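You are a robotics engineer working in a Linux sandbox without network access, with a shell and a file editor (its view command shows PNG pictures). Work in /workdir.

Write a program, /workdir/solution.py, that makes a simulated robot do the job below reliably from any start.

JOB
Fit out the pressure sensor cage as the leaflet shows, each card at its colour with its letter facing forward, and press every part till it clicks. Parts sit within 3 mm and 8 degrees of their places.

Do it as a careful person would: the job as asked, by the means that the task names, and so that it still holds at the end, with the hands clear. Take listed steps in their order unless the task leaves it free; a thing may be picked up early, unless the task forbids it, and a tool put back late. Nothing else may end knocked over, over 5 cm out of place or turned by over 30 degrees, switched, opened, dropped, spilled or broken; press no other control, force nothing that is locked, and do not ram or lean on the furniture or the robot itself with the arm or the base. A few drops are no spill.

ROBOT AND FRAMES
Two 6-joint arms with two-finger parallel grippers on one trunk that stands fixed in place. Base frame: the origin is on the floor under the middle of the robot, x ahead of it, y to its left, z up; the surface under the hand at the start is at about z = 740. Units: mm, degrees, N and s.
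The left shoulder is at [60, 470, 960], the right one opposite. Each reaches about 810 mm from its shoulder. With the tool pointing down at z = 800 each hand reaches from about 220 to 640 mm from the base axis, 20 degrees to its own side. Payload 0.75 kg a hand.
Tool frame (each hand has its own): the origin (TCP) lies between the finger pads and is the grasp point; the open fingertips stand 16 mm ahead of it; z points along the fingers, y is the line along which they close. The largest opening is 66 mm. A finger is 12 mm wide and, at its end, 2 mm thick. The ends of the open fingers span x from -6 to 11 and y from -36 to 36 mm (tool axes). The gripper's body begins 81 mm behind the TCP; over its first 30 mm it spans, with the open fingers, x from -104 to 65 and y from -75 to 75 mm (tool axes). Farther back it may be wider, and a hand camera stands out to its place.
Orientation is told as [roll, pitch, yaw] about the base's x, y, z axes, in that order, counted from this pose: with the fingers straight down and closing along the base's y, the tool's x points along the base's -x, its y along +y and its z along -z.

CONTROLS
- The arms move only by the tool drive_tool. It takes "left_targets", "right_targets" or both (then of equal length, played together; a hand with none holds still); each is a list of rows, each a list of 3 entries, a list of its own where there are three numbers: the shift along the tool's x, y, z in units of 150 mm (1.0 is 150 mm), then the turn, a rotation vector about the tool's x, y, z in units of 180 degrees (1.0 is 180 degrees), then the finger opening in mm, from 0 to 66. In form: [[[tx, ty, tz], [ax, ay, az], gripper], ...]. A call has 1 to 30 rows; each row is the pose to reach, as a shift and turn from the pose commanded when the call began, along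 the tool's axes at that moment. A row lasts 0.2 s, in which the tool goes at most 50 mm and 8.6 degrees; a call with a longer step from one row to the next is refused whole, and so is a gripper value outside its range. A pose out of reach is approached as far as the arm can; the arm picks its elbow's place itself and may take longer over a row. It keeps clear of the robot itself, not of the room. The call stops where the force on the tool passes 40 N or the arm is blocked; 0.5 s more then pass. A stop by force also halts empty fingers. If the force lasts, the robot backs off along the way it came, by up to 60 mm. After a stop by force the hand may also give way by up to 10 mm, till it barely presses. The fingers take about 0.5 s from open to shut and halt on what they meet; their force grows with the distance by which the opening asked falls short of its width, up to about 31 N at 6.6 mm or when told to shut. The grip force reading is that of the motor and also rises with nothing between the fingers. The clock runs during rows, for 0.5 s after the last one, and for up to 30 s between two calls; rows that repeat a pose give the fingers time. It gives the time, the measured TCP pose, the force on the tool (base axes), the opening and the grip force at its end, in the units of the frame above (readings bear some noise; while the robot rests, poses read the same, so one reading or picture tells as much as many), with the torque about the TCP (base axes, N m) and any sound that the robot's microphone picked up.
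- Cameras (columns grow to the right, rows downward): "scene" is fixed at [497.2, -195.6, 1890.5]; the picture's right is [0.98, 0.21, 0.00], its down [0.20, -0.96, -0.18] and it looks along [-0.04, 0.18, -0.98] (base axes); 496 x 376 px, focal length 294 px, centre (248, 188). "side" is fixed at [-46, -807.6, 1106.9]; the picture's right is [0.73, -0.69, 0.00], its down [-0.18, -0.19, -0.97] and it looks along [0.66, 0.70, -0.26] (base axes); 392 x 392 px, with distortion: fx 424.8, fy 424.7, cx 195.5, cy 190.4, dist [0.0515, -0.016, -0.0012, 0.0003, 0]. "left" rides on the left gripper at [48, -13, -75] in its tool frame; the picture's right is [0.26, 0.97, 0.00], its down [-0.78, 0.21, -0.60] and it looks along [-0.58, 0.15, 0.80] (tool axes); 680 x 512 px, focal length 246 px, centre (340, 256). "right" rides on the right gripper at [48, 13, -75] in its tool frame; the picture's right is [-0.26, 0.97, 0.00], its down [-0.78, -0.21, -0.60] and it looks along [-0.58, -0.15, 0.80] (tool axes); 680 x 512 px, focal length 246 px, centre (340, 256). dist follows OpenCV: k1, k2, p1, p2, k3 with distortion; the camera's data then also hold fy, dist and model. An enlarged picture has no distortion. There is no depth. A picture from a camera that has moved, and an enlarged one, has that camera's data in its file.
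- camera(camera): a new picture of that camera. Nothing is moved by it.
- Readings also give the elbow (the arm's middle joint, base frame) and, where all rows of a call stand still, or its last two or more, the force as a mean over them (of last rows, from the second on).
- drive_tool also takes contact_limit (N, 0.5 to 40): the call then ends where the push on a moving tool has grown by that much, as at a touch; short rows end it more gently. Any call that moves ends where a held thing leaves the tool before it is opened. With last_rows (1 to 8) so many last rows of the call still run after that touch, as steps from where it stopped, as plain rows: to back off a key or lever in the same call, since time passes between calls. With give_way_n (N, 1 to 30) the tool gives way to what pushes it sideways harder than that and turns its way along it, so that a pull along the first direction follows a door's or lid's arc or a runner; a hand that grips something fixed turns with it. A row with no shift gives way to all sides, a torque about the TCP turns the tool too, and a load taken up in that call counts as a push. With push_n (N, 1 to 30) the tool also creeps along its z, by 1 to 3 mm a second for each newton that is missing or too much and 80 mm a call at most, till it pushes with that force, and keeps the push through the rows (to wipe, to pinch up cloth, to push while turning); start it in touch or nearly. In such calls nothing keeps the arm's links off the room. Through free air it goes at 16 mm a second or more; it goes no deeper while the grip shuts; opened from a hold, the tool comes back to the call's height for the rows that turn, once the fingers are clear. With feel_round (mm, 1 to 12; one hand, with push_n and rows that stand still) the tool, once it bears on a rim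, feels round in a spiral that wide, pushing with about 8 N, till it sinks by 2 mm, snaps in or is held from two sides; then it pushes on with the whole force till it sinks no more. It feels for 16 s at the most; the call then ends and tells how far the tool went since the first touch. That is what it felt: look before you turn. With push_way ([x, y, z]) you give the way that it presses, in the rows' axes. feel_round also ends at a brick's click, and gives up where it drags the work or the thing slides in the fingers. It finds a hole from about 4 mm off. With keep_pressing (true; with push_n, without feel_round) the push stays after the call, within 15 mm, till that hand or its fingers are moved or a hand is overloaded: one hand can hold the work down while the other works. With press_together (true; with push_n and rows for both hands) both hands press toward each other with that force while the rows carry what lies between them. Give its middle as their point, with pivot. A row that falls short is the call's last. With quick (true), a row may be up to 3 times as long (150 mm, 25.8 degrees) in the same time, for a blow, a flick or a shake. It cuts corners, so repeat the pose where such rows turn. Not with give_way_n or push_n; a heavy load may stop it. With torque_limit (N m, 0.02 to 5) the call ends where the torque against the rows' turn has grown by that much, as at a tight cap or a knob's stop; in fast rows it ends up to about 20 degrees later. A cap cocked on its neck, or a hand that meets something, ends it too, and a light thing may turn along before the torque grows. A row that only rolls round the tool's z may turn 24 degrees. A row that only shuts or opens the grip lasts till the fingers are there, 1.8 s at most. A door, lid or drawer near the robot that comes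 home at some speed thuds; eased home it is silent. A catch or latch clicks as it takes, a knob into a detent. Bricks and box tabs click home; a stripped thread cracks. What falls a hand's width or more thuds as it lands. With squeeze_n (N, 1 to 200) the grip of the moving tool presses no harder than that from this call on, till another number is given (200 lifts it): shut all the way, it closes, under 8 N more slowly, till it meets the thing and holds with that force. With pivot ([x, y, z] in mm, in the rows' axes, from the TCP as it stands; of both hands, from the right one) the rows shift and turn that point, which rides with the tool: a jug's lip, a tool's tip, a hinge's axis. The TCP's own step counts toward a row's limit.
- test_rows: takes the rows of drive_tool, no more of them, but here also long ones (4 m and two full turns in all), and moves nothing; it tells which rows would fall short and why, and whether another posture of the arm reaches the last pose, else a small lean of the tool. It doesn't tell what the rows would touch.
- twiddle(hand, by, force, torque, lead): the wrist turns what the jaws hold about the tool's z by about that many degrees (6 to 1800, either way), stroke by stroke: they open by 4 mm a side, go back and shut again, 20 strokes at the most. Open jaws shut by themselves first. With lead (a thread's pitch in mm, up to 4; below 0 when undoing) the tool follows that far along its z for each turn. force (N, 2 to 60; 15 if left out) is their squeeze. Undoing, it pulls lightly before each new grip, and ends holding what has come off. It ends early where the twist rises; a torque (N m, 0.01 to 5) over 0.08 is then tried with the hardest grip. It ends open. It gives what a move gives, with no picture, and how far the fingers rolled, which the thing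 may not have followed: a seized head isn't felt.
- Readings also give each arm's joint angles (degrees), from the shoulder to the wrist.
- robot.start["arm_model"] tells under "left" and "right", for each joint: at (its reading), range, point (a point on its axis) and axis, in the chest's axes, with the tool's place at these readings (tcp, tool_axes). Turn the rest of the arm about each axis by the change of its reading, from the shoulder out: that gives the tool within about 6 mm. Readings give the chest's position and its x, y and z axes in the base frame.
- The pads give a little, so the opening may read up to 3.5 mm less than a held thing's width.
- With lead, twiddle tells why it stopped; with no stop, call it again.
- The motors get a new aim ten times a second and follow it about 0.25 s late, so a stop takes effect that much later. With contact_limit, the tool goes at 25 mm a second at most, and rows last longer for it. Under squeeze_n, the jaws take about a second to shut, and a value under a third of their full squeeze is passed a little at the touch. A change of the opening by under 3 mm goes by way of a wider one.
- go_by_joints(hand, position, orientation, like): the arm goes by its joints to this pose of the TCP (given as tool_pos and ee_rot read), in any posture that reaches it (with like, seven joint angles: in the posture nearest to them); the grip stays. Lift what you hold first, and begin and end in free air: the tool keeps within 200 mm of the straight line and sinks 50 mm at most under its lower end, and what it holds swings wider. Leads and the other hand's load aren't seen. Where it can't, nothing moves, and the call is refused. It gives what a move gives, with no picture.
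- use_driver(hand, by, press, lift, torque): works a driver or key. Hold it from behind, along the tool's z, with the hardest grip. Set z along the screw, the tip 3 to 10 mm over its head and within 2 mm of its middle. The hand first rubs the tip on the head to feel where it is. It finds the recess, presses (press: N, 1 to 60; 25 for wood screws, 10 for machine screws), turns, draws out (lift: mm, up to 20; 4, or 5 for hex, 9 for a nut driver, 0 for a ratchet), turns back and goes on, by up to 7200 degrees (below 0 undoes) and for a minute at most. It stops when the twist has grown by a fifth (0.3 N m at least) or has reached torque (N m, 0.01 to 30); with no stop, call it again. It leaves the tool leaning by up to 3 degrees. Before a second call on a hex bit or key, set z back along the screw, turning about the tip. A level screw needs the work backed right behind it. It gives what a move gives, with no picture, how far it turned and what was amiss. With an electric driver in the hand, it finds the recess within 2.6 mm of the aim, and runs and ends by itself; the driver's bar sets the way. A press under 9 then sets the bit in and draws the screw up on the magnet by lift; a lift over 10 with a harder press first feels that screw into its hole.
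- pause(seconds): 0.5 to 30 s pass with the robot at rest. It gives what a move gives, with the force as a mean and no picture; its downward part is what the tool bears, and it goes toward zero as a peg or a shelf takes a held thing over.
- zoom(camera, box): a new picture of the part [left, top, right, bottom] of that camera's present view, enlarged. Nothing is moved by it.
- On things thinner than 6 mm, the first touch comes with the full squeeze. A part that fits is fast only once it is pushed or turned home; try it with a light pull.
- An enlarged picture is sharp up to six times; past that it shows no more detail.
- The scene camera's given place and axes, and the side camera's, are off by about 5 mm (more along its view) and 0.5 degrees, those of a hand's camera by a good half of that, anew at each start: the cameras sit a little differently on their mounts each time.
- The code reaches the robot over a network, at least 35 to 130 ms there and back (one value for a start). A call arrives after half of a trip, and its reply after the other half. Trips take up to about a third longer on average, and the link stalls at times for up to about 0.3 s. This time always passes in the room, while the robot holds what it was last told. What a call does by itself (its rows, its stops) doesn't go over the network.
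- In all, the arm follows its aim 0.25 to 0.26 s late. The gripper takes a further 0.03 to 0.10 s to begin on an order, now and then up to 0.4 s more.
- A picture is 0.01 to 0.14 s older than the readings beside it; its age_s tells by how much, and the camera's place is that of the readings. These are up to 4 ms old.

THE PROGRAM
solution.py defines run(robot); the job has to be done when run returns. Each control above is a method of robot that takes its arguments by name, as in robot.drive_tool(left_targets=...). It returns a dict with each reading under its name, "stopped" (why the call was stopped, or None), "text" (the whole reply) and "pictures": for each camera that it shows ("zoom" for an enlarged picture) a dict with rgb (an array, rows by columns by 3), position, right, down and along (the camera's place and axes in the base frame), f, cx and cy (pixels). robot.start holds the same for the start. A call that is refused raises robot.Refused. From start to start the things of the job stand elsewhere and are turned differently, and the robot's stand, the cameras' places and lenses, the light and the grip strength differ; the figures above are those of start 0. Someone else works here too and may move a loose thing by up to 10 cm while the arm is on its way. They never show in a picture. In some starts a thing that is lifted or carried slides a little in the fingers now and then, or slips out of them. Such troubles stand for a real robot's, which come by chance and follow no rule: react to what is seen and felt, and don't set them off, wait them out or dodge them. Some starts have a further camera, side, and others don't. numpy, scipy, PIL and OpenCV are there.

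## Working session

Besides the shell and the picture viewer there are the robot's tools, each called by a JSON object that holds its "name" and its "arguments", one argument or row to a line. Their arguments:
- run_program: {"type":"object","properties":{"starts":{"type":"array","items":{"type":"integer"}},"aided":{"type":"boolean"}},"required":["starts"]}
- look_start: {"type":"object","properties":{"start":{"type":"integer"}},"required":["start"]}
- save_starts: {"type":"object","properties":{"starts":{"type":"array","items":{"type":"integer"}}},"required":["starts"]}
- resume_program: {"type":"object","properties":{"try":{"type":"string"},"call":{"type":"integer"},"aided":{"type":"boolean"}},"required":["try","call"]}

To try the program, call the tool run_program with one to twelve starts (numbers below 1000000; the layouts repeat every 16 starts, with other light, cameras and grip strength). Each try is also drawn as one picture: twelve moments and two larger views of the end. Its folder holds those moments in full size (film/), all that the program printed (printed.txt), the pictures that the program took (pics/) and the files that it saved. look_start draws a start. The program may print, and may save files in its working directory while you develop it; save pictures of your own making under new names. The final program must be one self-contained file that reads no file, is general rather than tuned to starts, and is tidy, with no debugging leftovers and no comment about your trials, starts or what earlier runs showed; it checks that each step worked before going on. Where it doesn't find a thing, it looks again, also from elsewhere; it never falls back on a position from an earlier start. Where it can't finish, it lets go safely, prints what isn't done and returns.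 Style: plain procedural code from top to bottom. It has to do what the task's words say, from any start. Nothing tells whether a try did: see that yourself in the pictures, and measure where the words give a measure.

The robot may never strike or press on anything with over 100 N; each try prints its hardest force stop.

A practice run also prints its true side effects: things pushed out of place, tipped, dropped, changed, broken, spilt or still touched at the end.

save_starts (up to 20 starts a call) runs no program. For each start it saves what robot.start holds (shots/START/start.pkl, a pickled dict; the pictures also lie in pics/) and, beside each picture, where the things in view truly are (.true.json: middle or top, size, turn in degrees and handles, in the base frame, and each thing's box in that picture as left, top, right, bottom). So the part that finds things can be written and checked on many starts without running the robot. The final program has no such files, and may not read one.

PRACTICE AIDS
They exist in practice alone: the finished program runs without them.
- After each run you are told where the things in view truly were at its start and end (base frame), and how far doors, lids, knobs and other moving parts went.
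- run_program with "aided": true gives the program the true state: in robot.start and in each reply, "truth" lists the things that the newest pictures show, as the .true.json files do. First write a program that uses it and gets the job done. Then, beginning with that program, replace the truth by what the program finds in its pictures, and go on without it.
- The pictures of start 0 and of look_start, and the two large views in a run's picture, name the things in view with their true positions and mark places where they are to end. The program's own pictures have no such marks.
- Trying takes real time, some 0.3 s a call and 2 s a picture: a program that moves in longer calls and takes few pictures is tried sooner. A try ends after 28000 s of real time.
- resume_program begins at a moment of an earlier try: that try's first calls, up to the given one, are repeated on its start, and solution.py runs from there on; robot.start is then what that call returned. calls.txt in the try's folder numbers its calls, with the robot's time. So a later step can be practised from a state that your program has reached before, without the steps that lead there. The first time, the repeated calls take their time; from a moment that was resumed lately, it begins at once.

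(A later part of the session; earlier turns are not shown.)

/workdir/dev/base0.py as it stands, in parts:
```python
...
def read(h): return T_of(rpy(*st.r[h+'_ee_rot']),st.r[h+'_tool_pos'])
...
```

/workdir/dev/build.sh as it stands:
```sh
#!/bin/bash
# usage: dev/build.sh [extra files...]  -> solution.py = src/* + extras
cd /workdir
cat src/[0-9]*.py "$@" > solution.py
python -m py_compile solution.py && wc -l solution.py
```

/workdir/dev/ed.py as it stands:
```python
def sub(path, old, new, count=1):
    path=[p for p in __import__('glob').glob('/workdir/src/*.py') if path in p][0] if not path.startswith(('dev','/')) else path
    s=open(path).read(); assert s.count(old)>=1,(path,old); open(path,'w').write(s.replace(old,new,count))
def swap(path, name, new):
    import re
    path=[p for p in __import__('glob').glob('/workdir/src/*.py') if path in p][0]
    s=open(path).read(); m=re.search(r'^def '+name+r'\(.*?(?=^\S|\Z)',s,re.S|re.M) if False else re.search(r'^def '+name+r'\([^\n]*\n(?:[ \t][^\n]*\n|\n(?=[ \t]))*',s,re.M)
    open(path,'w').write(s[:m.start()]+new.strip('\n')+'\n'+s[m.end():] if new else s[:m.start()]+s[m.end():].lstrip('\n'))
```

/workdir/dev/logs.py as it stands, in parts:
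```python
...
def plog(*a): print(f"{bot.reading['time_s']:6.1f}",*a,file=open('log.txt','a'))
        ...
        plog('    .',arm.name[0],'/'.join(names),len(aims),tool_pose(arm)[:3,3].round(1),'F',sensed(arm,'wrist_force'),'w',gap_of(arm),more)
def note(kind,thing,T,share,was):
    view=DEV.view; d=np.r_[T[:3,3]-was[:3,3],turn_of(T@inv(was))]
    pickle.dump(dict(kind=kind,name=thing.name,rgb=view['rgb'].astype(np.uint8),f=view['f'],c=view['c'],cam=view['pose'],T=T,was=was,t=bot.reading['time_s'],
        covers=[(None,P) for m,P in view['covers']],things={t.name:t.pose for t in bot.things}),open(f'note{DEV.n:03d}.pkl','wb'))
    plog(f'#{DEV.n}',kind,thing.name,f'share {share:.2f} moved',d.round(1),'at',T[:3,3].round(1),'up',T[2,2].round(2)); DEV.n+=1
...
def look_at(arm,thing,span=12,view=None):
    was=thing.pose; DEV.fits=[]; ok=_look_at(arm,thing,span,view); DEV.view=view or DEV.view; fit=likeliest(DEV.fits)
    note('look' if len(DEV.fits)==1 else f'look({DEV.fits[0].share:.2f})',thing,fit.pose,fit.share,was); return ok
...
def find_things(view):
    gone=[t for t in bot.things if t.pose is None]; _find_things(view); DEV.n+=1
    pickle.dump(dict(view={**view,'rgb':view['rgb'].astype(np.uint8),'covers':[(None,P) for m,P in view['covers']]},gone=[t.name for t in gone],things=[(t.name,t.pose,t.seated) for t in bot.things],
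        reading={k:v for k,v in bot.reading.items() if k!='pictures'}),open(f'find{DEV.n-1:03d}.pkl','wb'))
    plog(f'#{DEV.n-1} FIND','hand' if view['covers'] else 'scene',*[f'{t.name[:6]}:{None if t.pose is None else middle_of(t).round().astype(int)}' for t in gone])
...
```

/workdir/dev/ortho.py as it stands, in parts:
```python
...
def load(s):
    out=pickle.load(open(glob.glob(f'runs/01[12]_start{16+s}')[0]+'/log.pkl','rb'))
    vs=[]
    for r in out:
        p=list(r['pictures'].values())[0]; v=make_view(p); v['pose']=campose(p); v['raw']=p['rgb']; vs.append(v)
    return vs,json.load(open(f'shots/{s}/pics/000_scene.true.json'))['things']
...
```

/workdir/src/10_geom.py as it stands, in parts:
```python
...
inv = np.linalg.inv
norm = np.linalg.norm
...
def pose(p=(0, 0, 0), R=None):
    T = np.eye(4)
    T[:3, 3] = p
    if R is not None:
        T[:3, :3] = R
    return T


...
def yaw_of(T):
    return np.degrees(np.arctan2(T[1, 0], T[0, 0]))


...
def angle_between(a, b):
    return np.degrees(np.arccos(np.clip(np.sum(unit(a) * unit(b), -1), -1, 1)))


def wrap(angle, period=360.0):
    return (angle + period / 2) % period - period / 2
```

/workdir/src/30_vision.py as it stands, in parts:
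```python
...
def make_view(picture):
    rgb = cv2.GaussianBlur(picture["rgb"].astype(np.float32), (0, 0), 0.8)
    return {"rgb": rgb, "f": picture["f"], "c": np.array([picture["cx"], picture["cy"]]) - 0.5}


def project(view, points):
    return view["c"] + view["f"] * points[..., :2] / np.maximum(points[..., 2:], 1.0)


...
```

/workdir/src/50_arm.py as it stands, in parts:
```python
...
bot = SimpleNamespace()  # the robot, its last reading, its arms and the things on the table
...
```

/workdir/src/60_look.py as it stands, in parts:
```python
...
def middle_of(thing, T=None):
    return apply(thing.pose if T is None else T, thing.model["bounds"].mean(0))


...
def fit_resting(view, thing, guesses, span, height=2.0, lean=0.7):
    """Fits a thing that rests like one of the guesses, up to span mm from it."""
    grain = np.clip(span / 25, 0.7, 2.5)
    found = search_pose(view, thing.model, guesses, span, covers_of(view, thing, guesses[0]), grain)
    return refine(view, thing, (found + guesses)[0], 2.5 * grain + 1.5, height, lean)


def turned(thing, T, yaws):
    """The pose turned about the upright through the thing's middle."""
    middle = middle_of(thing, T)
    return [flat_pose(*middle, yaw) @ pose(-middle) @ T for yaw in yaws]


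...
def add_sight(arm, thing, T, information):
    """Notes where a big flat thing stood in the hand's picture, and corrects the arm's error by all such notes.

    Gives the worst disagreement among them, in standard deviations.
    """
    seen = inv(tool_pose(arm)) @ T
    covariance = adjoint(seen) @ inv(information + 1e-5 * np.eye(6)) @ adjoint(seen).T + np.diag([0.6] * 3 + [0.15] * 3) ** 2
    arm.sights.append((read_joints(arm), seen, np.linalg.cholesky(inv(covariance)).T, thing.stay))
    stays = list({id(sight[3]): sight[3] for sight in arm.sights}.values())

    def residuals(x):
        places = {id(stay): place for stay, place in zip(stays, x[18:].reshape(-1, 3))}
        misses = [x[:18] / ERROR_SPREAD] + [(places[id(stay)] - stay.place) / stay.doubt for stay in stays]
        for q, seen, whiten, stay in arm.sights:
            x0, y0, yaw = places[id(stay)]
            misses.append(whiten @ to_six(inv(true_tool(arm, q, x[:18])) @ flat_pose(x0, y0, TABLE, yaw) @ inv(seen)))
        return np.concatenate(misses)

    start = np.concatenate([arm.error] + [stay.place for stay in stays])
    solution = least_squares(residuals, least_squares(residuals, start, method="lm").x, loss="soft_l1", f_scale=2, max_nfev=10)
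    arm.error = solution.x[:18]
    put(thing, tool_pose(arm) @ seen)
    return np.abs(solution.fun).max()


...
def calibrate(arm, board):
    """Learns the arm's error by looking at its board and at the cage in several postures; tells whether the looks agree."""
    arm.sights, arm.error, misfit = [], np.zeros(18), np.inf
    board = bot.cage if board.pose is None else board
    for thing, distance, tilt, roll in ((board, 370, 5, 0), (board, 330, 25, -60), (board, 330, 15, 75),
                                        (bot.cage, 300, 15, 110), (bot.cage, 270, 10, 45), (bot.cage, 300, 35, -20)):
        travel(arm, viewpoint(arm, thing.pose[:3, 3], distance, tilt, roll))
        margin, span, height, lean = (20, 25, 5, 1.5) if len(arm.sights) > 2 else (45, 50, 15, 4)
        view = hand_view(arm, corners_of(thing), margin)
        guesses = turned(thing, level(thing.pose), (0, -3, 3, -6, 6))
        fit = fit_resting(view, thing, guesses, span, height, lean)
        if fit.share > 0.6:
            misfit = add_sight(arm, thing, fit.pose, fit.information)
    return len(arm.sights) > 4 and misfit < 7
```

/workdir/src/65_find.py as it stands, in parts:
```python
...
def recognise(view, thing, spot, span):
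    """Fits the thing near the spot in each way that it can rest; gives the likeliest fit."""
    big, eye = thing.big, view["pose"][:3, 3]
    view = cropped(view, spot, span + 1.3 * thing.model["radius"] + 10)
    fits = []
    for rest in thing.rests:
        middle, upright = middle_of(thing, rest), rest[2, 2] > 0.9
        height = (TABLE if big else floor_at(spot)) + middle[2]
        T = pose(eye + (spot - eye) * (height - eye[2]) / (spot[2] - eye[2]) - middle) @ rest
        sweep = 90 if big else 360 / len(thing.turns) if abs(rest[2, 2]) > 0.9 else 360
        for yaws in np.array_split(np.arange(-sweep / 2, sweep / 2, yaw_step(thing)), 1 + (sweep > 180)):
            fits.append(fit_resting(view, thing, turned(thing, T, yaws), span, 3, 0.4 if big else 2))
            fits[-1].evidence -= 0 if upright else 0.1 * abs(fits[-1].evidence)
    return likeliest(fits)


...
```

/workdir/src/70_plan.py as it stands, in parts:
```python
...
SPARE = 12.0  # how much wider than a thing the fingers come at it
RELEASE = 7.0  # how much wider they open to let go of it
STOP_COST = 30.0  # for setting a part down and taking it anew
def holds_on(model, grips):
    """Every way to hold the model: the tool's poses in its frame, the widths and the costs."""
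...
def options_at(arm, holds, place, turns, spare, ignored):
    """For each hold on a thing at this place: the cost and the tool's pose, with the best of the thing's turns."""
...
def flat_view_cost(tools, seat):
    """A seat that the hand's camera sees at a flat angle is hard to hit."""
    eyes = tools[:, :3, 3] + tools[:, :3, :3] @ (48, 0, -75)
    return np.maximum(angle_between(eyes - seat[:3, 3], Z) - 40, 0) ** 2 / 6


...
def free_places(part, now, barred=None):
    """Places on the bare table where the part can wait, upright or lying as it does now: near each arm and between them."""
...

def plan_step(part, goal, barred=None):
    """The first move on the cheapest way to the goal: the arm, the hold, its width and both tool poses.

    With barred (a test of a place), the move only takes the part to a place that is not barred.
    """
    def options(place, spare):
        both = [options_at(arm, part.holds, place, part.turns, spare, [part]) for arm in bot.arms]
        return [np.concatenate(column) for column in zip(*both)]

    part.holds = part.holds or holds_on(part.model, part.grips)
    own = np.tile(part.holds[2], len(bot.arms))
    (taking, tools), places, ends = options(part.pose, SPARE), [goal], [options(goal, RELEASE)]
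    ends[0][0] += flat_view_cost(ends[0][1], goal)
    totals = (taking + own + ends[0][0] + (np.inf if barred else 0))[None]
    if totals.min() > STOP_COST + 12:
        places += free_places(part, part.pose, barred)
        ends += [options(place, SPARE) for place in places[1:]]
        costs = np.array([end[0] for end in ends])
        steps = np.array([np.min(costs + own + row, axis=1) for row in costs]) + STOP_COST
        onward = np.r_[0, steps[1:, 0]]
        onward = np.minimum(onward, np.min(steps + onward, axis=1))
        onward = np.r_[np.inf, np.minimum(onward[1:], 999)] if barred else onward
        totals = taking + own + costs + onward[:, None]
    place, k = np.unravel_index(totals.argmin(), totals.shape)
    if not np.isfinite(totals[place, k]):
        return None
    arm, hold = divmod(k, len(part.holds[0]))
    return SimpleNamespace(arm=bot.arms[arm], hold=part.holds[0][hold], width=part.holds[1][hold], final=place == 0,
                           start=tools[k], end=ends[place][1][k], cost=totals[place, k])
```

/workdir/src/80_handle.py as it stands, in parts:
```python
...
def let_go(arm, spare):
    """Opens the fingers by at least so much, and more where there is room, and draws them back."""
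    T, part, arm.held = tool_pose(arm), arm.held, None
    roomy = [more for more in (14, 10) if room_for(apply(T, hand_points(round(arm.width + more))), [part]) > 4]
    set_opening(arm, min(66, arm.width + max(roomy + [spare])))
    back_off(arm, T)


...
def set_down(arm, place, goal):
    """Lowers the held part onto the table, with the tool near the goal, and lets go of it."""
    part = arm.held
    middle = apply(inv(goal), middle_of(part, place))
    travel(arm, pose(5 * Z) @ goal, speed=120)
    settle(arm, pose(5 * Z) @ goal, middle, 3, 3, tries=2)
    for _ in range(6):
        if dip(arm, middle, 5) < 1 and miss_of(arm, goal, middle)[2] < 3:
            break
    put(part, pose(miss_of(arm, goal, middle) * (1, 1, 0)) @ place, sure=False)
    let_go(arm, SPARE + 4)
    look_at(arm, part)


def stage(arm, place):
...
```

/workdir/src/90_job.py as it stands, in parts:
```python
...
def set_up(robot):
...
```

```bash
cd /workdir && python - <<'E'
exec(open('dev/ed.py').read())
sub('60_','''    start = np.concatenate([arm.error] + [stay.place for stay in stays])
    solution = least_squares(residuals, least_squares(residuals, start, method="lm").x, loss="soft_l1", f_scale=2, max_nfev=10)
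''','''    rough = least_squares(residuals, np.concatenate([arm.error] + [stay.place for stay in stays]), method="lm")
    solution = least_squares(residuals, rough.x, loss="soft_l1", f_scale=2, max_nfev=10)
''')
sub('60_','return np.abs(solution.fun).max()','return np.abs(solution.fun[18:]).max()')
sub('60_','misfit < 7','misfit < 5')
sub('65_','''            fits.append(fit_resting(view, thing, turned(thing, T, yaws), span, 3, 0.4 if big else 2))
            fits[-1].evidence -= 0 if upright else 0.1 * abs(fits[-1].evidence)
''','''            fit = fit_resting(view, thing, turned(thing, T, yaws), span, 3, 0.4 if big else 2)
            fit.evidence -= 0 if upright else 0.1 * abs(fit.evidence)
            fit.evidence += 4 * (thing.pose is not None and thing.pose[:3, 2] @ fit.pose[:3, 2] > 0.8)
            fits.append(fit)
''')
sub('70_','''    totals = (taking + own + ends[0][0] + (np.inf if barred else 0))[None]
''','''    unproven = part.name == "terminal block" and part.pose[2, 2] < 0.8  # its screws show well only when it stands
    totals = (taking + own + ends[0][0] + (np.inf if barred or unproven else 0))[None]
''')
sub('70_','''        onward = np.r_[np.inf, np.minimum(onward[1:], 999)] if barred else onward
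''','''        onward = np.r_[np.inf, np.minimum(onward[1:], 999)] if barred or unproven else onward
''')
sub('80_','''    let_go(arm, SPARE + 4)
    look_at(arm, part)
''','''    let_go(arm, SPARE + 4)
    look_at(arm, part)
    part.sure = False
''')
E
cat dev/findtest.py; cat dev/mock.py | head -80; cat dev/plantest.py | head -40
```

```text
import sys; sys.path.insert(0,'dev')
from ortho import *
import lib
CANDS=[]
lib.note=lambda kind,thing,view,T,share,like: CANDS.append((thing.name.split()[0],round(float(share),2),round(float(like),2),T[:2,3].round()))
def big_view(vs):
    v=vs[0]; f,c=4*v['f'],4*(v['c']+.5)-.5; rgb=cv2.resize(v['raw'],None,fx=4,fy=4,interpolation=cv2.INTER_CUBIC)
    u,w=np.meshgrid(np.arange(1984),np.arange(1504)); rays=np.dstack([(u-c[0])/f,(w-c[1])/f,0*u+1.])*1000
    for t in vs[1:]:
        px=project(t,rays@(inv(t['pose'])@v['pose'])[:3,:3].T).astype(np.float32); m=np.minimum(px,[495,375]-px).min(2)>2
        rgb[m]=cv2.remap(t['raw'],px,None,cv2.INTER_CUBIC)[m]
    return {**make_view(dict(rgb=rgb,f=f,cx=c[0]+.5,cy=c[1]+.5)),'pose':v['pose'],'covers':[]}
def one(s):
    vs,tr=load(s); view=big_view(vs); t0=time.time(); CANDS.clear()
    bot.cage=new_thing('cage',cage_model(),'grey'); bot.parts=new_parts(); bot.boards=[new_thing('board',board_model(k),'board',side=k) for k in(1,-1)]
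    bot.things=[bot.cage]+bot.boards+bot.parts
    st=pickle.load(open(f'shots/{s}/start.pkl','rb')); bot.reading=dict(st); bot.arms=[new_arm(h,st) for h in('left','right')]; bot.leaflet=None
    for h,k in(('left',1),('right',-1)): bot.reading[h+'_tool_pos']=[220,520*k,980]; bot.reading[h+'_ee_rot']=[0,0,0]
    find_things(view); out=f'{s} {time.time()-t0:.0f}s '; errs=[]
    for t in bot.things:
        key={'cage':'sensor cage','board':'parts board','filter':'line filter'}.get(t.name.split()[0],t.name.split()[0])
        c=[k for k in CANDS if k[0]==t.name.split()[0]]
        if t.pose is None: out+=f'\n  MISSING {t.name[:8]} '+' '.join(f'{x[1]}/{x[2]}{x[3]}' for x in c[:3]); continue
        m=middle_of(t); k=min([k for k in tr if k['name'].startswith(key)],key=lambda k:norm(m-k['centre']))
        if key=='parts board' and norm(m-k['centre'])>300: continue
        errs.append((t,k,m-k['centre'],c))
    off=np.median([e[2] for e in errs],0); out+=f'off {off[:2].round()} ' 
    for t,k,e,c in errs:
        tilt=angle_between(t.pose[:3,2],Z); dy=wrap(yaw_of(t.pose)-k['yaw']-90,360/len(t.turns)) if tilt<45 and len(t.turns)<3 else 0
        sh=min(c,key=lambda c:norm(c[3]-t.pose[:2,3]))[1]; others=[x[1] for x in c if norm(x[3]-t.pose[:2,3])>15 and min(norm(x[3]-np.array(k['centre'][:2])) for k in tr if k['name'].startswith(t.name.split()[0].replace('filter','line').replace('cage','sensor').replace('board','parts')))>35]
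        out+=f'{t.name[:3]}{sh*100:.0f} '*(sh<.8)+(f'{t.name[:3]}({max(others)*100:.0f}) ' if others and max(others)>.62 and t.name[:3]+'(' not in out and t.name!='board' else '')
        if norm((e-off)[:2])>7 or abs(e[2])>9 or abs(dy)>5 or abs(tilt-k['tilt'])>15: out+=f'BAD {t.name[:8]} {(e-off*[1,1,0]).round()} dyaw {dy:.0f} tilt {tilt:.0f}/{k["tilt"]} '
    im=draw(view,[(t.model,inv(view['pose'])@t.pose) for t in bot.things if t.pose is not None]); Image.fromarray(im).save(f'/tmp/find{s}.png')
    return out+' F:'+' '.join(f'{x[1]*100:.0f}/{x[2]*100:.0f}'+('' if min(norm(x[3]-np.array(k['centre'][:2])) for k in tr if k['name']=='line filter')<28 else f'!{x[3].astype(int)}') for x in CANDS if x[0]=='filter')
if __name__=='__main__':
    from multiprocessing import Pool
    print('\n'.join(Pool(2).map(one,[int(a) for a in sys.argv[1:]] or range(16))))
import sys; sys.path.insert(0,'dev')
exec(open('dev/lib.py').read())
import pickle
st=pickle.load(open('shots/8/start.pkl','rb'))
set_up(SimpleNamespace(start=st))
for p in bot.parts: p.seated=True
put(bot.cage,flat_pose(float(sys.argv[1]),30,740,0))
def approach(arm,part,hold,o):
    T=part.pose@hold; print(part.name,arm.name,'tilt',angle_between(T[:3,2],-Z).round(),'close',T[:3,1].round(1),'tips',apply(inv(part.pose)@T,TIPS).round(1),'room',room_for(apply(T,hand_points(3)),[part]).round(1))
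push=back_off=lambda *a:None
for p in bot.parts:
    t=time.time(); thumb(p,20); 
print(time.time()-t)
import sys; sys.path.insert(0,'dev')
from lib import *
def setup(s):
    st=pickle.load(open(f'shots/{s}/start.pkl','rb')); bot.reading=st
    bot.arms=[new_arm(h,st) for h in('left','right')]
    tr=json.load(open(f'shots/{s}/pics/000_scene.true.json'))['things']
    def P(t): return flat_pose(*t['centre'][:2],t['foot_top_z'][0],t['yaw']+90)
    bot.cage=new_thing('cage',cage_model()); bot.cage.pose=flat_pose(310,0,740)
    parts=new_parts(); bot.things=[bot.cage]+parts
    for t in tr:
        if t['name']=='parts board': b=new_thing('board',board_model(np.sign(t['centre'][1]))); b.pose=P(t); bot.things.append(b)
        elif t['name']!='sensor cage':
            key=t['name'].split()[0].replace('line','filter'); p=[p for p in parts if p.name.startswith(key) and p.pose is None][0]; p.pose=P(t)
            if t['tilt']>45: p.pose=flat_pose(*t['centre'][:2],t['foot_top_z'][0],t['yaw'])@p.rests[1]
    return parts
for s in map(int,sys.argv[1:]):
    parts=setup(s); print('layout',s)
    for p in parts:
        t=time.time(); p.holds=holds_on(p.model,p.grips); t1=time.time()-t
        for k in range(4):
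            t=time.time(); st=plan_step(p,bot.cage.pose@p.seat)
            if st is None: print(p.name,'NONE',p.pose[:3,3]); break
            print(f"{p.name[:22]:22s} {len(p.holds[0])} {t1:.1f} {time.time()-t:.1f}s {st.arm.name[0]} cost {st.cost:.0f} w{st.width} ",p.pose[:3,3].round(),'tilt',angle_between(st.start[:3,2],-Z).round(),angle_between(st.end[:3,2],-Z).round(),'roll',joints_of(st.arm,st.start)[5].round(),joints_of(st.arm,st.end)[5].round(),'z',st.hold[2,3].round())
            p.pose=st.end@inv(st.hold)
            if st.final: break
        p.pose=bot.cage.pose@p.seat
```

```bash
cd /workdir && python - <<'E'
exec(open('dev/ed.py').read())
swap('70_','plan_step','''
def plan_step(part, goal, barred=None):
    """The first move on the cheapest way to the goal: the arm, the hold, its width and both tool poses.

    With barred (a test of a place), the move only takes the part to a place that is not barred.
    """
    def options(place, spare):
        both = [options_at(arm, part.holds, place, part.turns, spare, [part]) for arm in bot.arms]
        return [np.concatenate(column) for column in zip(*both)]

    def ambiguous(place):  # which end of the terminal block has the screws shows only when it stands
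        return part.name == "terminal block" and place[2, 2] < 0.8

    part.holds = part.holds or holds_on(part.model, part.grips)
    own, direct = np.tile(part.holds[2], len(bot.arms)), np.inf if barred or ambiguous(part.pose) else 0
    (taking, tools), places, ends = options(part.pose, SPARE), [goal], [options(goal, RELEASE)]
    ends[0][0] += flat_view_cost(ends[0][1], goal)
    totals = (taking + own + ends[0][0] + direct)[None]
    if totals.min() > STOP_COST + 12:
        places += free_places(part, part.pose, barred)
        ends += [options(place, SPARE) for place in places[1:]]
        costs = np.array([end[0] for end in ends])
        steps = np.array([np.min(costs + own + row, axis=1) for row in costs]) + STOP_COST
        steps[[ambiguous(place) for place in places], 0] = np.inf
        onward = np.min(steps + np.r_[0, steps[1:, 0]], axis=1)[1:]
        totals = taking + own + costs + np.r_[direct, np.minimum(onward, 999) if barred else onward][:, None]
    place, k = np.unravel_index(totals.argmin(), totals.shape)
    if not np.isfinite(totals[place, k]):
        return None
    arm, hold = divmod(k, len(part.holds[0]))
    return SimpleNamespace(arm=bot.arms[arm], hold=part.holds[0][hold], width=part.holds[1][hold], final=place == 0,
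                           start=tools[k], end=ends[place][1][k], cost=totals[place, k])
''')
E
cat dev/ortho.py | head -30; ls shots | tr '\n' ' '
cat > dev/findtest.py <<'E'
import sys; sys.path.insert(0,'dev')
from ortho import load
exec(open('dev/lib.py').read())
CANDS=[]
_recognise=recognise
def recognise(view,thing,spot,span):
    r=_recognise(view,thing,spot,span); CANDS.append((thing.name.split()[0],round(float(r.share),2),r.pose[:2,3].round())); return r
def big_view(vs):
    v=vs[0]; f,c=4*v['f'],4*(v['c']+.5)-.5; rgb=cv2.resize(v['raw'],None,fx=4,fy=4,interpolation=cv2.INTER_CUBIC)
    u,w=np.meshgrid(np.arange(1984),np.arange(1504)); rays=np.dstack([(u-c[0])/f,(w-c[1])/f,0*u+1.])*1000
    for t in vs[1:]:
        px=project(t,rays@(inv(t['pose'])@v['pose'])[:3,:3].T).astype(np.float32); m=np.minimum(px,[495,375]-px).min(2)>2
        rgb[m]=cv2.remap(t['raw'],px,None,cv2.INTER_CUBIC)[m]
    return {**make_view(dict(rgb=rgb,f=f,cx=c[0]+.5,cy=c[1]+.5)),'pose':v['pose'],'covers':[]}
def one(s):
    vs,tr=load(s); view=big_view(vs); t0=time.time(); CANDS.clear()
    st=pickle.load(open(f'shots/{s}/start.pkl','rb')); set_up(SimpleNamespace(start=st)); bot.reading=dict(st)
    for h,k in(('left',1),('right',-1)): bot.reading[h+'_tool_pos']=[220,520*k,980]; bot.reading[h+'_ee_rot']=[0,0,0]
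    find_things(view); out=f'{s} {time.time()-t0:.0f}s '; errs=[]
    for t in bot.things:
        key={'cage':'sensor cage','parts':'parts board','filter':'line filter'}.get(t.name.split()[0],t.name.split()[0])
        c=[k for k in CANDS if k[0]==t.name.split()[0]]
        if t.pose is None: out+=f' MISSING {t.name[:8]} '+' '.join(f'{x[1]}{x[2]}' for x in c[:3])+' '; continue
        m=middle_of(t); k=min([k for k in tr if k['name'].startswith(key)],key=lambda k:norm(m-k['centre']))
        if key=='parts board' and norm(m-k['centre'])>300: continue
        errs.append((t,k,m-k['centre'],c))
    off=np.median([e[2] for e in errs],0); out+=f'off {off[:2].round()} ' 
    for t,k,e,c in errs:
        tilt=angle_between(t.pose[:3,2],Z); dy=wrap(yaw_of(t.pose)-k['yaw']-90,360/len(t.turns)) if tilt<45 and len(t.turns)<3 else 0
        if k['tilt']>45: out+=f'[{t.name[:6]} lies] '
        if norm((e-off)[:2])>7 or abs(e[2])>9 or abs(dy)>5 or abs(tilt-k['tilt'])>15: out+=f'BAD {t.name[:8]} {(e-off*[1,1,0]).round()} dyaw {dy:.0f} tilt {tilt:.0f}/{k["tilt"]} '
    return out
if __name__=='__main__':
    from multiprocessing import Pool
    print('\n'.join(Pool(2).map(one,[int(a) for a in sys.argv[1:]] or range(16))))
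E
OMP_NUM_THREADS=1 python dev/findtest.py $(seq 16 31) 2>&1 | tail -20
```

```text
import sys; sys.path.insert(0,'dev')
from lib import *
def load(s):
    out=pickle.load(open(glob.glob(f'runs/01[12]_start{16+s}')[0]+'/log.pkl','rb'))
    vs=[]
    for r in out:
        p=list(r['pictures'].values())[0]; v=make_view(p); v['pose']=campose(p); v['raw']=p['rgb']; vs.append(v)
    return vs,json.load(open(f'shots/{s}/pics/000_scene.true.json'))['things']
def ortho(vs,P):
    best=np.full(P.shape[:2],-1e9); im=np.zeros(P.shape,np.uint8)
    for v in vs[1:]:
        px=project(v,apply(inv(v['pose']),P)).astype(np.float32); m=np.minimum(px,[495,375]-px).min(2)
        w=cv2.remap(v['raw'],px,None,cv2.INTER_CUBIC); k=(m>best)&(m>0); im[k]=w[k]; best=np.maximum(best,m)
    return im
if __name__=='__main__':
    ims=[]
    for s in (2,4,6,8,9,13):
        vs,t=load(s); x,y=np.mgrid[880:230:-1.3,640:-640:-1.3]; ims.append(ortho(vs,np.dstack([x,y,0*x+748]))); print(s,[round(v['f']/vs[0]['f'],1) for v in vs])
    sheet(ims,cols=2)
    ims=[]
    for s in (0,3,8,14):
        vs,t=load(s); b=[k for k in t if k['name']=='parts board' and k['centre'][1]<0][0]; B=flat_pose(*b['centre'][:2],748,b['yaw']+90)
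        x,y=np.mgrid[150:-150:-.6,150:-150:-.6]; ims.append(ortho(vs,apply(B,np.dstack([x,y,0*x]))))
    for s in (7,9,13,10):
        vs,t=load(s); b=[k for k in t if k['name'].startswith('blue')][0]; B=flat_pose(*b['centre'][:2],748,b['yaw']+90)@pose((-10,0,0))
        x,y=np.mgrid[150:-150:-.6,150:-150:-.6]; ims.append(ortho(vs,apply(B,np.dstack([x,y,0*x]))))
    sheet(ims,'dev/m2.png',cols=4)
0 1 10 11 12 13 14 15 2 3 4 5 6 7 8 9     vs,tr=load(s); view=big_view(vs); t0=time.time(); CANDS.clear()
          ~~~~^^^
  File "/workdir/dev/ortho.py", line 4, in load
    out=pickle.load(open(glob.glob(f'runs/01[12]_start{16+s}')[0]+'/log.pkl','rb'))
                         ~~~~~~~~~~~~~~~~~~~~~~~~~~~~~~~~~~~~~^^^
IndexError: list index out of range
"""

The above exception was the direct cause of the following exception:

Traceback (most recent call last):
  File "/workdir/dev/findtest.py", line 35, in <module>
    print('\n'.join(Pool(2).map(one,[int(a) for a in sys.argv[1:]] or range(16))))
                    ~~~~~~~~~~~^^^^^^^^^^^^^^^^^^^^^^^^^^^^^^^^^^^^^^^^^^^^^^^^^
IndexError: list index out of range
```

```bash
cd /workdir && OMP_NUM_THREADS=1 python dev/findtest.py 2>&1 | tail -20
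```

```text
0 12s off [-2. -3.] 
1 10s off [-1. -2.] 
2 10s  MISSING filter o 0.47[ 877. -245.] 0.97[408. -65.] 0.85[ 362. -234.] off [9. 7.] [filter lies] [fuse c lies] 
3 9s off [-2. -2.] [filter lies] 
4 10s off [ 6. -1.] 
5 15s off [-6. -8.] 
6 10s off [-4.  6.] [termin lies] [fuse c lies] 
7 13s off [4. 2.] 
8 19s off [11.  1.] 
9 14s off [ -8. -13.] [termin lies] 
10 10s off [ 6. -8.] 
11 13s off [ 3. -1.] 
12 12s off [2. 2.] 
13 9s off [11.  3.] [fuse c lies] 
14 14s off [  3. -11.] 
15 16s off [-2.  5.] 
```

```bash
cd /workdir
dev/build.sh dev/logs.py && python -c "import solution"
```

```text
1969 solution.py
```

{"name": "run_program", "arguments": {
  "starts": [48,50,51,54]
}}

```text
start 48: the program crashed; ended at 7 s after 15 calls; force stops 0; side effects: none; picture: runs/025_start48/film.png
truly, at the start (base frame, mm): sensor cage middle [584.0, 54.0, 766.0], turned -94.0 degrees; red sensor card middle [590.0, 413.0, 785.0], turned -90.0 degrees; yellow sensor card middle [590.0, 313.0, 785.0], turned -90.0 degrees; green sensor card middle [589.0, 463.0, 785.0], turned -90.0 degrees; blue sensor card middle [590.0, 363.0, 785.0], turned -90.0 degrees; black controller card middle [590.0, 261.0, 781.0], turned -90.0 degrees; lock bar middle [570.0, -440.0, 757.0], turned -12.0 degrees; line filter middle [401.0, -106.0, 757.0], turned 124.0 degrees; line filter middle [637.0, -343.0, 765.0], turned 154.0 degrees; line filter middle [475.0, -286.0, 765.0], turned -78.0 degrees; line filter middle [486.0, -244.0, 765.0], turned -40.0 degrees; terminal block middle [396.0, -316.0, 758.0], turned -170.0 degrees; fuse carrier middle [414.0, -57.0, 757.0], turned -111.0 degrees
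truly, at the end (base frame, mm): sensor cage middle [584.0, 54.0, 766.0], turned -94.0 degrees; red sensor card middle [590.0, 413.0, 785.0], turned -90.0 degrees; yellow sensor card middle [590.0, 313.0, 785.0], turned -90.0 degrees; green sensor card middle [589.0, 463.0, 785.0], turned -90.0 degrees; blue sensor card middle [590.0, 363.0, 785.0], turned -90.0 degrees; black controller card middle [590.0, 261.0, 781.0], turned -90.0 degrees; lock bar middle [570.0, -440.0, 757.0], turned -12.0 degrees; line filter middle [401.0, -106.0, 757.0], turned 124.0 degrees; line filter middle [637.0, -343.0, 765.0], turned 154.0 degrees; line filter middle [475.0, -286.0, 765.0], turned -78.0 degrees; line filter middle [486.0, -244.0, 765.0], turned -40.0 degrees; terminal block middle [396.0, -316.0, 758.0], turned -170.0 degrees; fuse carrier middle [414.0, -57.0, 757.0], turned -111.0 degrees
Traceback (most recent call last):
  File "solution.py", line 1869, in run
    ready = (all(persist(learn_arm, arm, board, tries=4) for arm, board in zip(bot.arms, bot.boards))
             ~~~^^^^^^^^^^^^^^^^^^^^^^^^^^^^^^^^^^^^^^^^^^^^^^^^^^^^^^^^^^^^^^^^^^^^^^^^^^^^^^^^^^^^^
  File "solution.py", line 1869, in <genexpr>
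    ready = (all(persist(learn_arm, arm, board, tries=4) for arm, board in zip(bot.arms, bot.boards))
                 ~~~~~~~^^^^^^^^^^^^^^^^^^^^^^^^^^^^^^^^
  File "solution.py", line 1860, in persist
    if step(*arguments):
       ~~~~^^^^^^^^^^^^
  File "solution.py", line 1827, in learn_arm
    search(bot.cage)
    ~~~~~~^^^^^^^^^^
  File "solution.py", line 1248, in search
    survey()
    ~~~~~~^^
  File "solution.py", line 1211, in survey
    find_things(view)
    ~~~~~~~~~~~^^^^^^
  File "solution.py", line 1940, in find_things
    gone=[t for t in bot.things if t.pose is None]; _find_things(view); DEV.n+=1
                                                    ~~~~~~~~~~~~^^^^^^
  File "solution.py", line 1188, in find_things
    fit = recognise(view, thing, spot, span)
  File "solution.py", line 1928, in recognise
    if span==25: note('inspect',thing,r.pose,r.share,r.pose if thing.pose is None else thing.pose)
                 ~~~~^^^^^^^^^^^^^^^^^^^^^^^^^^^^^^^^^^^^^^^^^^^^^^^^^^^^^^^^^^^^^^^^^^^^^^^^^^^^^
  File "solution.py", line 1908, in note
    pickle.dump(dict(kind=kind,name=thing.name,rgb=view['rgb'].astype(np.uint8),f=view['f'],c=view['c'],cam=view['pose'],T=T,was=was,t=bot.reading['time_s'],
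                                                   ~~~~^^^^^^^
TypeError: 'NoneType' object is not subscriptable

start 50: the program crashed; ended at 7 s after 16 calls; force stops 0; side effects: none; picture: runs/025_start50/film.png
truly, at the start (base frame, mm): sensor cage middle [583.0, -40.0, 766.0], turned -91.0 degrees; red sensor card middle [587.0, 314.0, 785.0], turned -87.0 degrees; yellow sensor card middle [592.0, 214.0, 785.0], turned -87.0 degrees; green sensor card middle [585.0, 364.0, 785.0], turned -87.0 degrees; blue sensor card middle [589.0, 264.0, 785.0], turned -87.0 degrees; black controller card middle [685.0, 164.0, 781.0], turned 11.0 degrees; lock bar middle [747.0, -362.0, 762.0], turned -52.0 degrees; line filter middle [400.0, -75.0, 757.0], turned -91.0 degrees; line filter middle [468.0, -326.0, 765.0], turned -89.0 degrees; line filter middle [354.0, -246.0, 757.0], turned 1.0 degrees; line filter middle [669.0, -519.0, 750.0], turned 1.0 degrees; terminal block middle [396.0, -1.0, 758.0], turned -77.0 degrees; fuse carrier middle [390.0, -248.0, 749.0], turned -91.0 degrees; parts board middle [578.0, -350.0, 753.0], turned -90.0 degrees
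truly, at the end (base frame, mm): sensor cage middle [583.0, -40.0, 766.0], turned -91.0 degrees; red sensor card middle [587.0, 314.0, 785.0], turned -87.0 degrees; yellow sensor card middle [592.0, 214.0, 785.0], turned -87.0 degrees; green sensor card middle [585.0, 364.0, 785.0], turned -87.0 degrees; blue sensor card middle [589.0, 264.0, 785.0], turned -87.0 degrees; black controller card middle [685.0, 164.0, 781.0], turned 11.0 degrees; lock bar middle [747.0, -362.0, 762.0], turned -52.0 degrees; line filter middle [400.0, -75.0, 757.0], turned -91.0 degrees; line filter middle [468.0, -326.0, 765.0], turned -89.0 degrees; line filter middle [354.0, -246.0, 757.0], turned 1.0 degrees; line filter middle [669.0, -519.0, 750.0], turned 1.0 degrees; terminal block middle [396.0, -1.0, 758.0], turned -77.0 degrees; fuse carrier middle [390.0, -248.0, 749.0], turned -91.0 degrees
Traceback (most recent call last):
  File "solution.py", line 1869, in run
    ready = (all(persist(learn_arm, arm, board, tries=4) for arm, board in zip(bot.arms, bot.boards))
             ~~~^^^^^^^^^^^^^^^^^^^^^^^^^^^^^^^^^^^^^^^^^^^^^^^^^^^^^^^^^^^^^^^^^^^^^^^^^^^^^^^^^^^^^
  File "solution.py", line 1869, in <genexpr>
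    ready = (all(persist(learn_arm, arm, board, tries=4) for arm, board in zip(bot.arms, bot.boards))
                 ~~~~~~~^^^^^^^^^^^^^^^^^^^^^^^^^^^^^^^^
  File "solution.py", line 1860, in persist
    if step(*arguments):
       ~~~~^^^^^^^^^^^^
  File "solution.py", line 1827, in learn_arm
    search(bot.cage)
    ~~~~~~^^^^^^^^^^
  File "solution.py", line 1248, in search
    survey()
    ~~~~~~^^
  File "solution.py", line 1211, in survey
    find_things(view)
    ~~~~~~~~~~~^^^^^^
  File "solution.py", line 1940, in find_things
    gone=[t for t in bot.things if t.pose is None]; _find_things(view); DEV.n+=1
                                                    ~~~~~~~~~~~~^^^^^^
  File "solution.py", line 1188, in find_things
    fit = recognise(view, thing, spot, span)
  File "solution.py", line 1928, in recognise
    if span==25: note('inspect',thing,r.pose,r.share,r.pose if thing.pose is None else thing.pose)
                 ~~~~^^^^^^^^^^^^^^^^^^^^^^^^^^^^^^^^^^^^^^^^^^^^^^^^^^^^^^^^^^^^^^^^^^^^^^^^^^^^^
  File "solution.py", line 1908, in note
    pickle.dump(dict(kind=kind,name=thing.name,rgb=view['rgb'].astype(np.uint8),f=view['f'],c=view['c'],cam=view['pose'],T=T,was=was,t=bot.reading['time_s'],
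                                                   ~~~~^^^^^^^
TypeError: 'NoneType' object is not subscriptable

start 51: the program crashed; ended at 6 s after 17 calls; force stops 0; side effects: none; picture: runs/025_start51/film.png
truly, at the start (base frame, mm): sensor cage middle [580.0, 55.0, 766.0], turned -86.0 degrees; red sensor card middle [579.0, 427.0, 785.0], turned -88.0 degrees; yellow sensor card middle [584.0, 327.0, 785.0], turned -88.0 degrees; green sensor card middle [577.0, 477.0, 785.0], turned -88.0 degrees; blue sensor card middle [581.0, 377.0, 785.0], turned -88.0 degrees; black controller card middle [586.0, 275.0, 781.0], turned -88.0 degrees; lock bar middle [548.0, -246.0, 765.0], turned -92.0 degrees; line filter middle [462.0, -194.0, 765.0], turned -9.0 degrees; line filter middle [480.0, -245.0, 765.0], turned -76.0 degrees; line filter middle [518.0, -412.0, 750.0], turned -169.0 degrees; line filter middle [733.0, -199.0, 757.0], turned 143.0 degrees; terminal block middle [469.0, -366.0, 766.0], turned 103.0 degrees; fuse carrier middle [696.0, -352.0, 765.0], turned 31.0 degrees; parts board middle [578.0, -250.0, 753.0], turned -90.0 degrees
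truly, at the end (base frame, mm): sensor cage middle [580.0, 55.0, 766.0], turned -86.0 degrees; red sensor card middle [579.0, 427.0, 785.0], turned -88.0 degrees; yellow sensor card middle [584.0, 327.0, 785.0], turned -88.0 degrees; green sensor card middle [577.0, 477.0, 785.0], turned -88.0 degrees; blue sensor card middle [581.0, 377.0, 785.0], turned -88.0 degrees; black controller card middle [586.0, 275.0, 781.0], turned -88.0 degrees; lock bar middle [548.0, -246.0, 765.0], turned -92.0 degrees; line filter middle [462.0, -194.0, 765.0], turned -9.0 degrees; line filter middle [480.0, -245.0, 765.0], turned -76.0 degrees; line filter middle [518.0, -412.0, 750.0], turned -169.0 degrees; line filter middle [733.0, -199.0, 757.0], turned 143.0 degrees; terminal block middle [469.0, -366.0, 766.0], turned 103.0 degrees; fuse carrier middle [696.0, -352.0, 765.0], turned 31.0 degrees; parts board middle [571.0, 376.0, 750.0], turned -88.0 degrees
Traceback (most recent call last):
  File "solution.py", line 1869, in run
    ready = (all(persist(learn_arm, arm, board, tries=4) for arm, board in zip(bot.arms, bot.boards))
             ~~~^^^^^^^^^^^^^^^^^^^^^^^^^^^^^^^^^^^^^^^^^^^^^^^^^^^^^^^^^^^^^^^^^^^^^^^^^^^^^^^^^^^^^
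  File "solution.py", line 1869, in <genexpr>
    ready = (all(persist(learn_arm, arm, board, tries=4) for arm, board in zip(bot.arms, bot.boards))
                 ~~~~~~~^^^^^^^^^^^^^^^^^^^^^^^^^^^^^^^^
  File "solution.py", line 1860, in persist
    if step(*arguments):
       ~~~~^^^^^^^^^^^^
  File "solution.py", line 1827, in learn_arm
    search(bot.cage)
    ~~~~~~^^^^^^^^^^
  File "solution.py", line 1248, in search
    survey()
    ~~~~~~^^
  File "solution.py", line 1211, in survey
    find_things(view)
    ~~~~~~~~~~~^^^^^^
  File "solution.py", line 1940, in find_things
    gone=[t for t in bot.things if t.pose is None]; _find_things(view); DEV.n+=1
                                                    ~~~~~~~~~~~~^^^^^^
  File "solution.py", line 1188, in find_things
    fit = recognise(view, thing, spot, span)
  File "solution.py", line 1928, in recognise
    if span==25: note('inspect',thing,r.pose,r.share,r.pose if thing.pose is None else thing.pose)
                 ~~~~^^^^^^^^^^^^^^^^^^^^^^^^^^^^^^^^^^^^^^^^^^^^^^^^^^^^^^^^^^^^^^^^^^^^^^^^^^^^^
  File "solution.py", line 1908, in note
    pickle.dump(dict(kind=kind,name=thing.name,rgb=view['rgb'].astype(np.uint8),f=view['f'],c=view['c'],cam=view['pose'],T=T,was=was,t=bot.reading['time_s'],
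                                                   ~~~~^^^^^^^
TypeError: 'NoneType' object is not subscriptable

start 54: the program crashed; ended at 5 s after 16 calls; force stops 0; side effects: none; picture: runs/025_start54/film.png
truly, at the start (base frame, mm): sensor cage middle [580.0, -49.0, 766.0], turned -92.0 degrees; red sensor card middle [588.0, 320.0, 785.0], turned -90.0 degrees; yellow sensor card middle [588.0, 220.0, 785.0], turned -90.0 degrees; green sensor card middle [588.0, 370.0, 785.0], turned -90.0 degrees; blue sensor card middle [588.0, 270.0, 785.0], turned -90.0 degrees; black controller card middle [576.0, 168.0, 781.0], turned -90.0 degrees; lock bar middle [565.0, -351.0, 765.0], turned 173.0 degrees; line filter middle [520.0, -241.0, 765.0], turned 35.0 degrees; line filter middle [514.0, -547.0, 757.0], turned -45.0 degrees; line filter middle [743.0, -331.0, 757.0], turned 141.0 degrees; line filter middle [346.0, -281.0, 757.0], turned 177.0 degrees; terminal block middle [466.0, -194.0, 748.0], turned 139.0 degrees; fuse carrier middle [385.0, -289.0, 749.0], turned -87.0 degrees; parts board middle [578.0, -350.0, 753.0], turned -90.0 degrees
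truly, at the end (base frame, mm): sensor cage middle [580.0, -49.0, 766.0], turned -92.0 degrees; red sensor card middle [588.0, 320.0, 785.0], turned -90.0 degrees; yellow sensor card middle [588.0, 220.0, 785.0], turned -90.0 degrees; green sensor card middle [588.0, 370.0, 785.0], turned -90.0 degrees; blue sensor card middle [588.0, 270.0, 785.0], turned -90.0 degrees; black controller card middle [576.0, 168.0, 781.0], turned -90.0 degrees; lock bar middle [565.0, -351.0, 765.0], turned 173.0 degrees; line filter middle [520.0, -241.0, 765.0], turned 35.0 degrees; line filter middle [514.0, -547.0, 757.0], turned -45.0 degrees; line filter middle [743.0, -331.0, 757.0], turned 141.0 degrees; line filter middle [346.0, -281.0, 757.0], turned 177.0 degrees; terminal block middle [466.0, -194.0, 748.0], turned 139.0 degrees; fuse carrier middle [385.0, -289.0, 749.0], turned -87.0 degrees
Traceback (most recent call last):
  File "solution.py", line 1869, in run
    ready = (all(persist(learn_arm, arm, board, tries=4) for arm, board in zip(bot.arms, bot.boards))
             ~~~^^^^^^^^^^^^^^^^^^^^^^^^^^^^^^^^^^^^^^^^^^^^^^^^^^^^^^^^^^^^^^^^^^^^^^^^^^^^^^^^^^^^^
  File "solution.py", line 1869, in <genexpr>
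    ready = (all(persist(learn_arm, arm, board, tries=4) for arm, board in zip(bot.arms, bot.boards))
                 ~~~~~~~^^^^^^^^^^^^^^^^^^^^^^^^^^^^^^^^
  File "solution.py", line 1860, in persist
    if step(*arguments):
       ~~~~^^^^^^^^^^^^
  File "solution.py", line 1827, in learn_arm
    search(bot.cage)
    ~~~~~~^^^^^^^^^^
  File "solution.py", line 1248, in search
    survey()
    ~~~~~~^^
  File "solution.py", line 1211, in survey
    find_things(view)
    ~~~~~~~~~~~^^^^^^
  File "solution.py", line 1940, in find_things
    gone=[t for t in bot.things if t.pose is None]; _find_things(view); DEV.n+=1
                                                    ~~~~~~~~~~~~^^^^^^
  File "solution.py", line 1188, in find_things
    fit = recognise(view, thing, spot, span)
  File "solution.py", line 1928, in recognise
    if span==25: note('inspect',thing,r.pose,r.share,r.pose if thing.pose is None else thing.pose)
                 ~~~~^^^^^^^^^^^^^^^^^^^^^^^^^^^^^^^^^^^^^^^^^^^^^^^^^^^^^^^^^^^^^^^^^^^^^^^^^^^^^
  File "solution.py", line 1908, in note
    pickle.dump(dict(kind=kind,name=thing.name,rgb=view['rgb'].astype(np.uint8),f=view['f'],c=view['c'],cam=view['pose'],T=T,was=was,t=bot.reading['time_s'],
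                                                   ~~~~^^^^^^^
TypeError: 'NoneType' object is not subscriptable
```

```bash
cd /workdir && python - <<'E'
exec(open('dev/ed.py').read())
sub('dev/logs.py',"if span==25: note(","if __import__('sys')._getframe(1).f_code.co_name=='inspect': note(")
sub('dev/logs.py',"def note(kind,thing,T,share,was):\n","""def note(*a):
    try: _note(*a)
    except Exception as e: plog('LOGERR',repr(e))
def _note(kind,thing,T,share,was):
""")
E
sed -n 25,75p dev/logs.py; dev/build.sh dev/logs.py; python -m pyflakes solution.py 2>/dev/null | grep -v redefinition | head
```

```text
    try: _note(*a)
    except Exception as e: plog('LOGERR',repr(e))
def _note(kind,thing,T,share,was):
    view=DEV.view; d=np.r_[T[:3,3]-was[:3,3],turn_of(T@inv(was))]
    pickle.dump(dict(kind=kind,name=thing.name,rgb=view['rgb'].astype(np.uint8),f=view['f'],c=view['c'],cam=view['pose'],T=T,was=was,t=bot.reading['time_s'],
        covers=[(None,P) for m,P in view['covers']],things={t.name:t.pose for t in bot.things}),open(f'note{DEV.n:03d}.pkl','wb'))
    plog(f'#{DEV.n}',kind,thing.name,f'share {share:.2f} moved',d.round(1),'at',T[:3,3].round(1),'up',T[2,2].round(2)); DEV.n+=1
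_hand_view=hand_view
def hand_view(*a): DEV.view=_hand_view(*a); return DEV.view
_fit_pose=fit_pose
def fit_pose(*a,**k): r=_fit_pose(*a,**k); DEV.shares.append(r.share); DEV.fits.append(r); return r
DEV.fits=[]
DEV.shares=[]
_look_at=look_at
def look_at(arm,thing,span=12,view=None):
    was=thing.pose; DEV.fits=[]; ok=_look_at(arm,thing,span,view); DEV.view=view or DEV.view; fit=likeliest(DEV.fits)
    note('look' if len(DEV.fits)==1 else f'look({DEV.fits[0].share:.2f})',thing,fit.pose,fit.share,was); return ok
_look_at_held=look_at_held
def look_at_held(arm,view=None):
    was=tool_pose(arm)@arm.hold; DEV.shares=[]; ok=_look_at_held(arm,view); DEV.view=view or DEV.view
    note('held' if len(DEV.shares)==1 else f'held({DEV.shares[0]:.2f})',arm.held,tool_pose(arm)@arm.hold,max(DEV.shares),was); return ok
_recognise=recognise
def recognise(view,thing,spot,span):
    r=_recognise(view,thing,spot,span)
    if __import__('sys')._getframe(1).f_code.co_name=='inspect': note('inspect',thing,r.pose,r.share,r.pose if thing.pose is None else thing.pose)
    elif r.share>.45: plog('    . find',thing.name,f'{r.share:.2f}',r.pose[:3,3].round(),round(r.pose[2,2],1))
    DEV.fits=[]
    return r
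_recognise_fallen=recognise_fallen
def recognise_fallen(view,thing,spot,span):
    r=_recognise_fallen(view,thing,spot,span); DEV.view=view; note('fallen',thing,r.pose,r.share,r.pose if thing.pose is None else thing.pose); DEV.fits=[]; return r
_inspect=inspect
def inspect(thing,spot):
    _inspect(thing,spot); plog('  INSPECTED',thing.name,None if thing.pose is None else (middle_of(thing).round(),thing.pose[2,:3].round(2)))
_find_things=find_things
def find_things(view):
    gone=[t for t in bot.things if t.pose is None]; _find_things(view); DEV.n+=1
    pickle.dump(dict(view={**view,'rgb':view['rgb'].astype(np.uint8),'covers':[(None,P) for m,P in view['covers']]},gone=[t.name for t in gone],things=[(t.name,t.pose,t.seated) for t in bot.things],
        reading={k:v for k,v in bot.reading.items() if k!='pictures'}),open(f'find{DEV.n-1:03d}.pkl','wb'))
    plog(f'#{DEV.n-1} FIND','hand' if view['covers'] else 'scene',*[f'{t.name[:6]}:{None if t.pose is None else middle_of(t).round().astype(int)}' for t in gone])
_add_sight=add_sight
def add_sight(arm,thing,T,information):
    note('sight',thing,T,DEV.fits[-1].share,thing.pose)
    r=_add_sight(arm,thing,T,information); plog('    . sight',arm.name,thing.name,np.round(r,1)); DEV.misfit=r
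    pickle.dump(dict(sights=arm.sights,shoulder=arm.shoulder,links=arm.links,mount=arm.mount,error=arm.error),open(f'sights_{arm.name}.pkl','wb')); return r
_calibrate=calibrate
def calibrate(arm,board): r=_calibrate(arm,board); plog('calib',arm.name,r,len(arm.sights),round(DEV.misfit,1),arm.error[:6]); return r
_plan_step=plan_step
def plan_step(part,goal,barred=None):
    t=time.time(); s=_plan_step(part,goal,barred)
    plog('==',part.name,'None' if s is None else f'{s.arm.name} cost {s.cost:.0f} final {s.final} w {s.width} tilts {angle_between(s.start[:3,2],-Z):.0f} {angle_between(s.end[:3,2],-Z):.0f} to {s.end[:2,3].round()}',f'({time.time()-t:.0f}s, real {time.time()-DEV.real:.0f})'); return s
1972 solution.py
```

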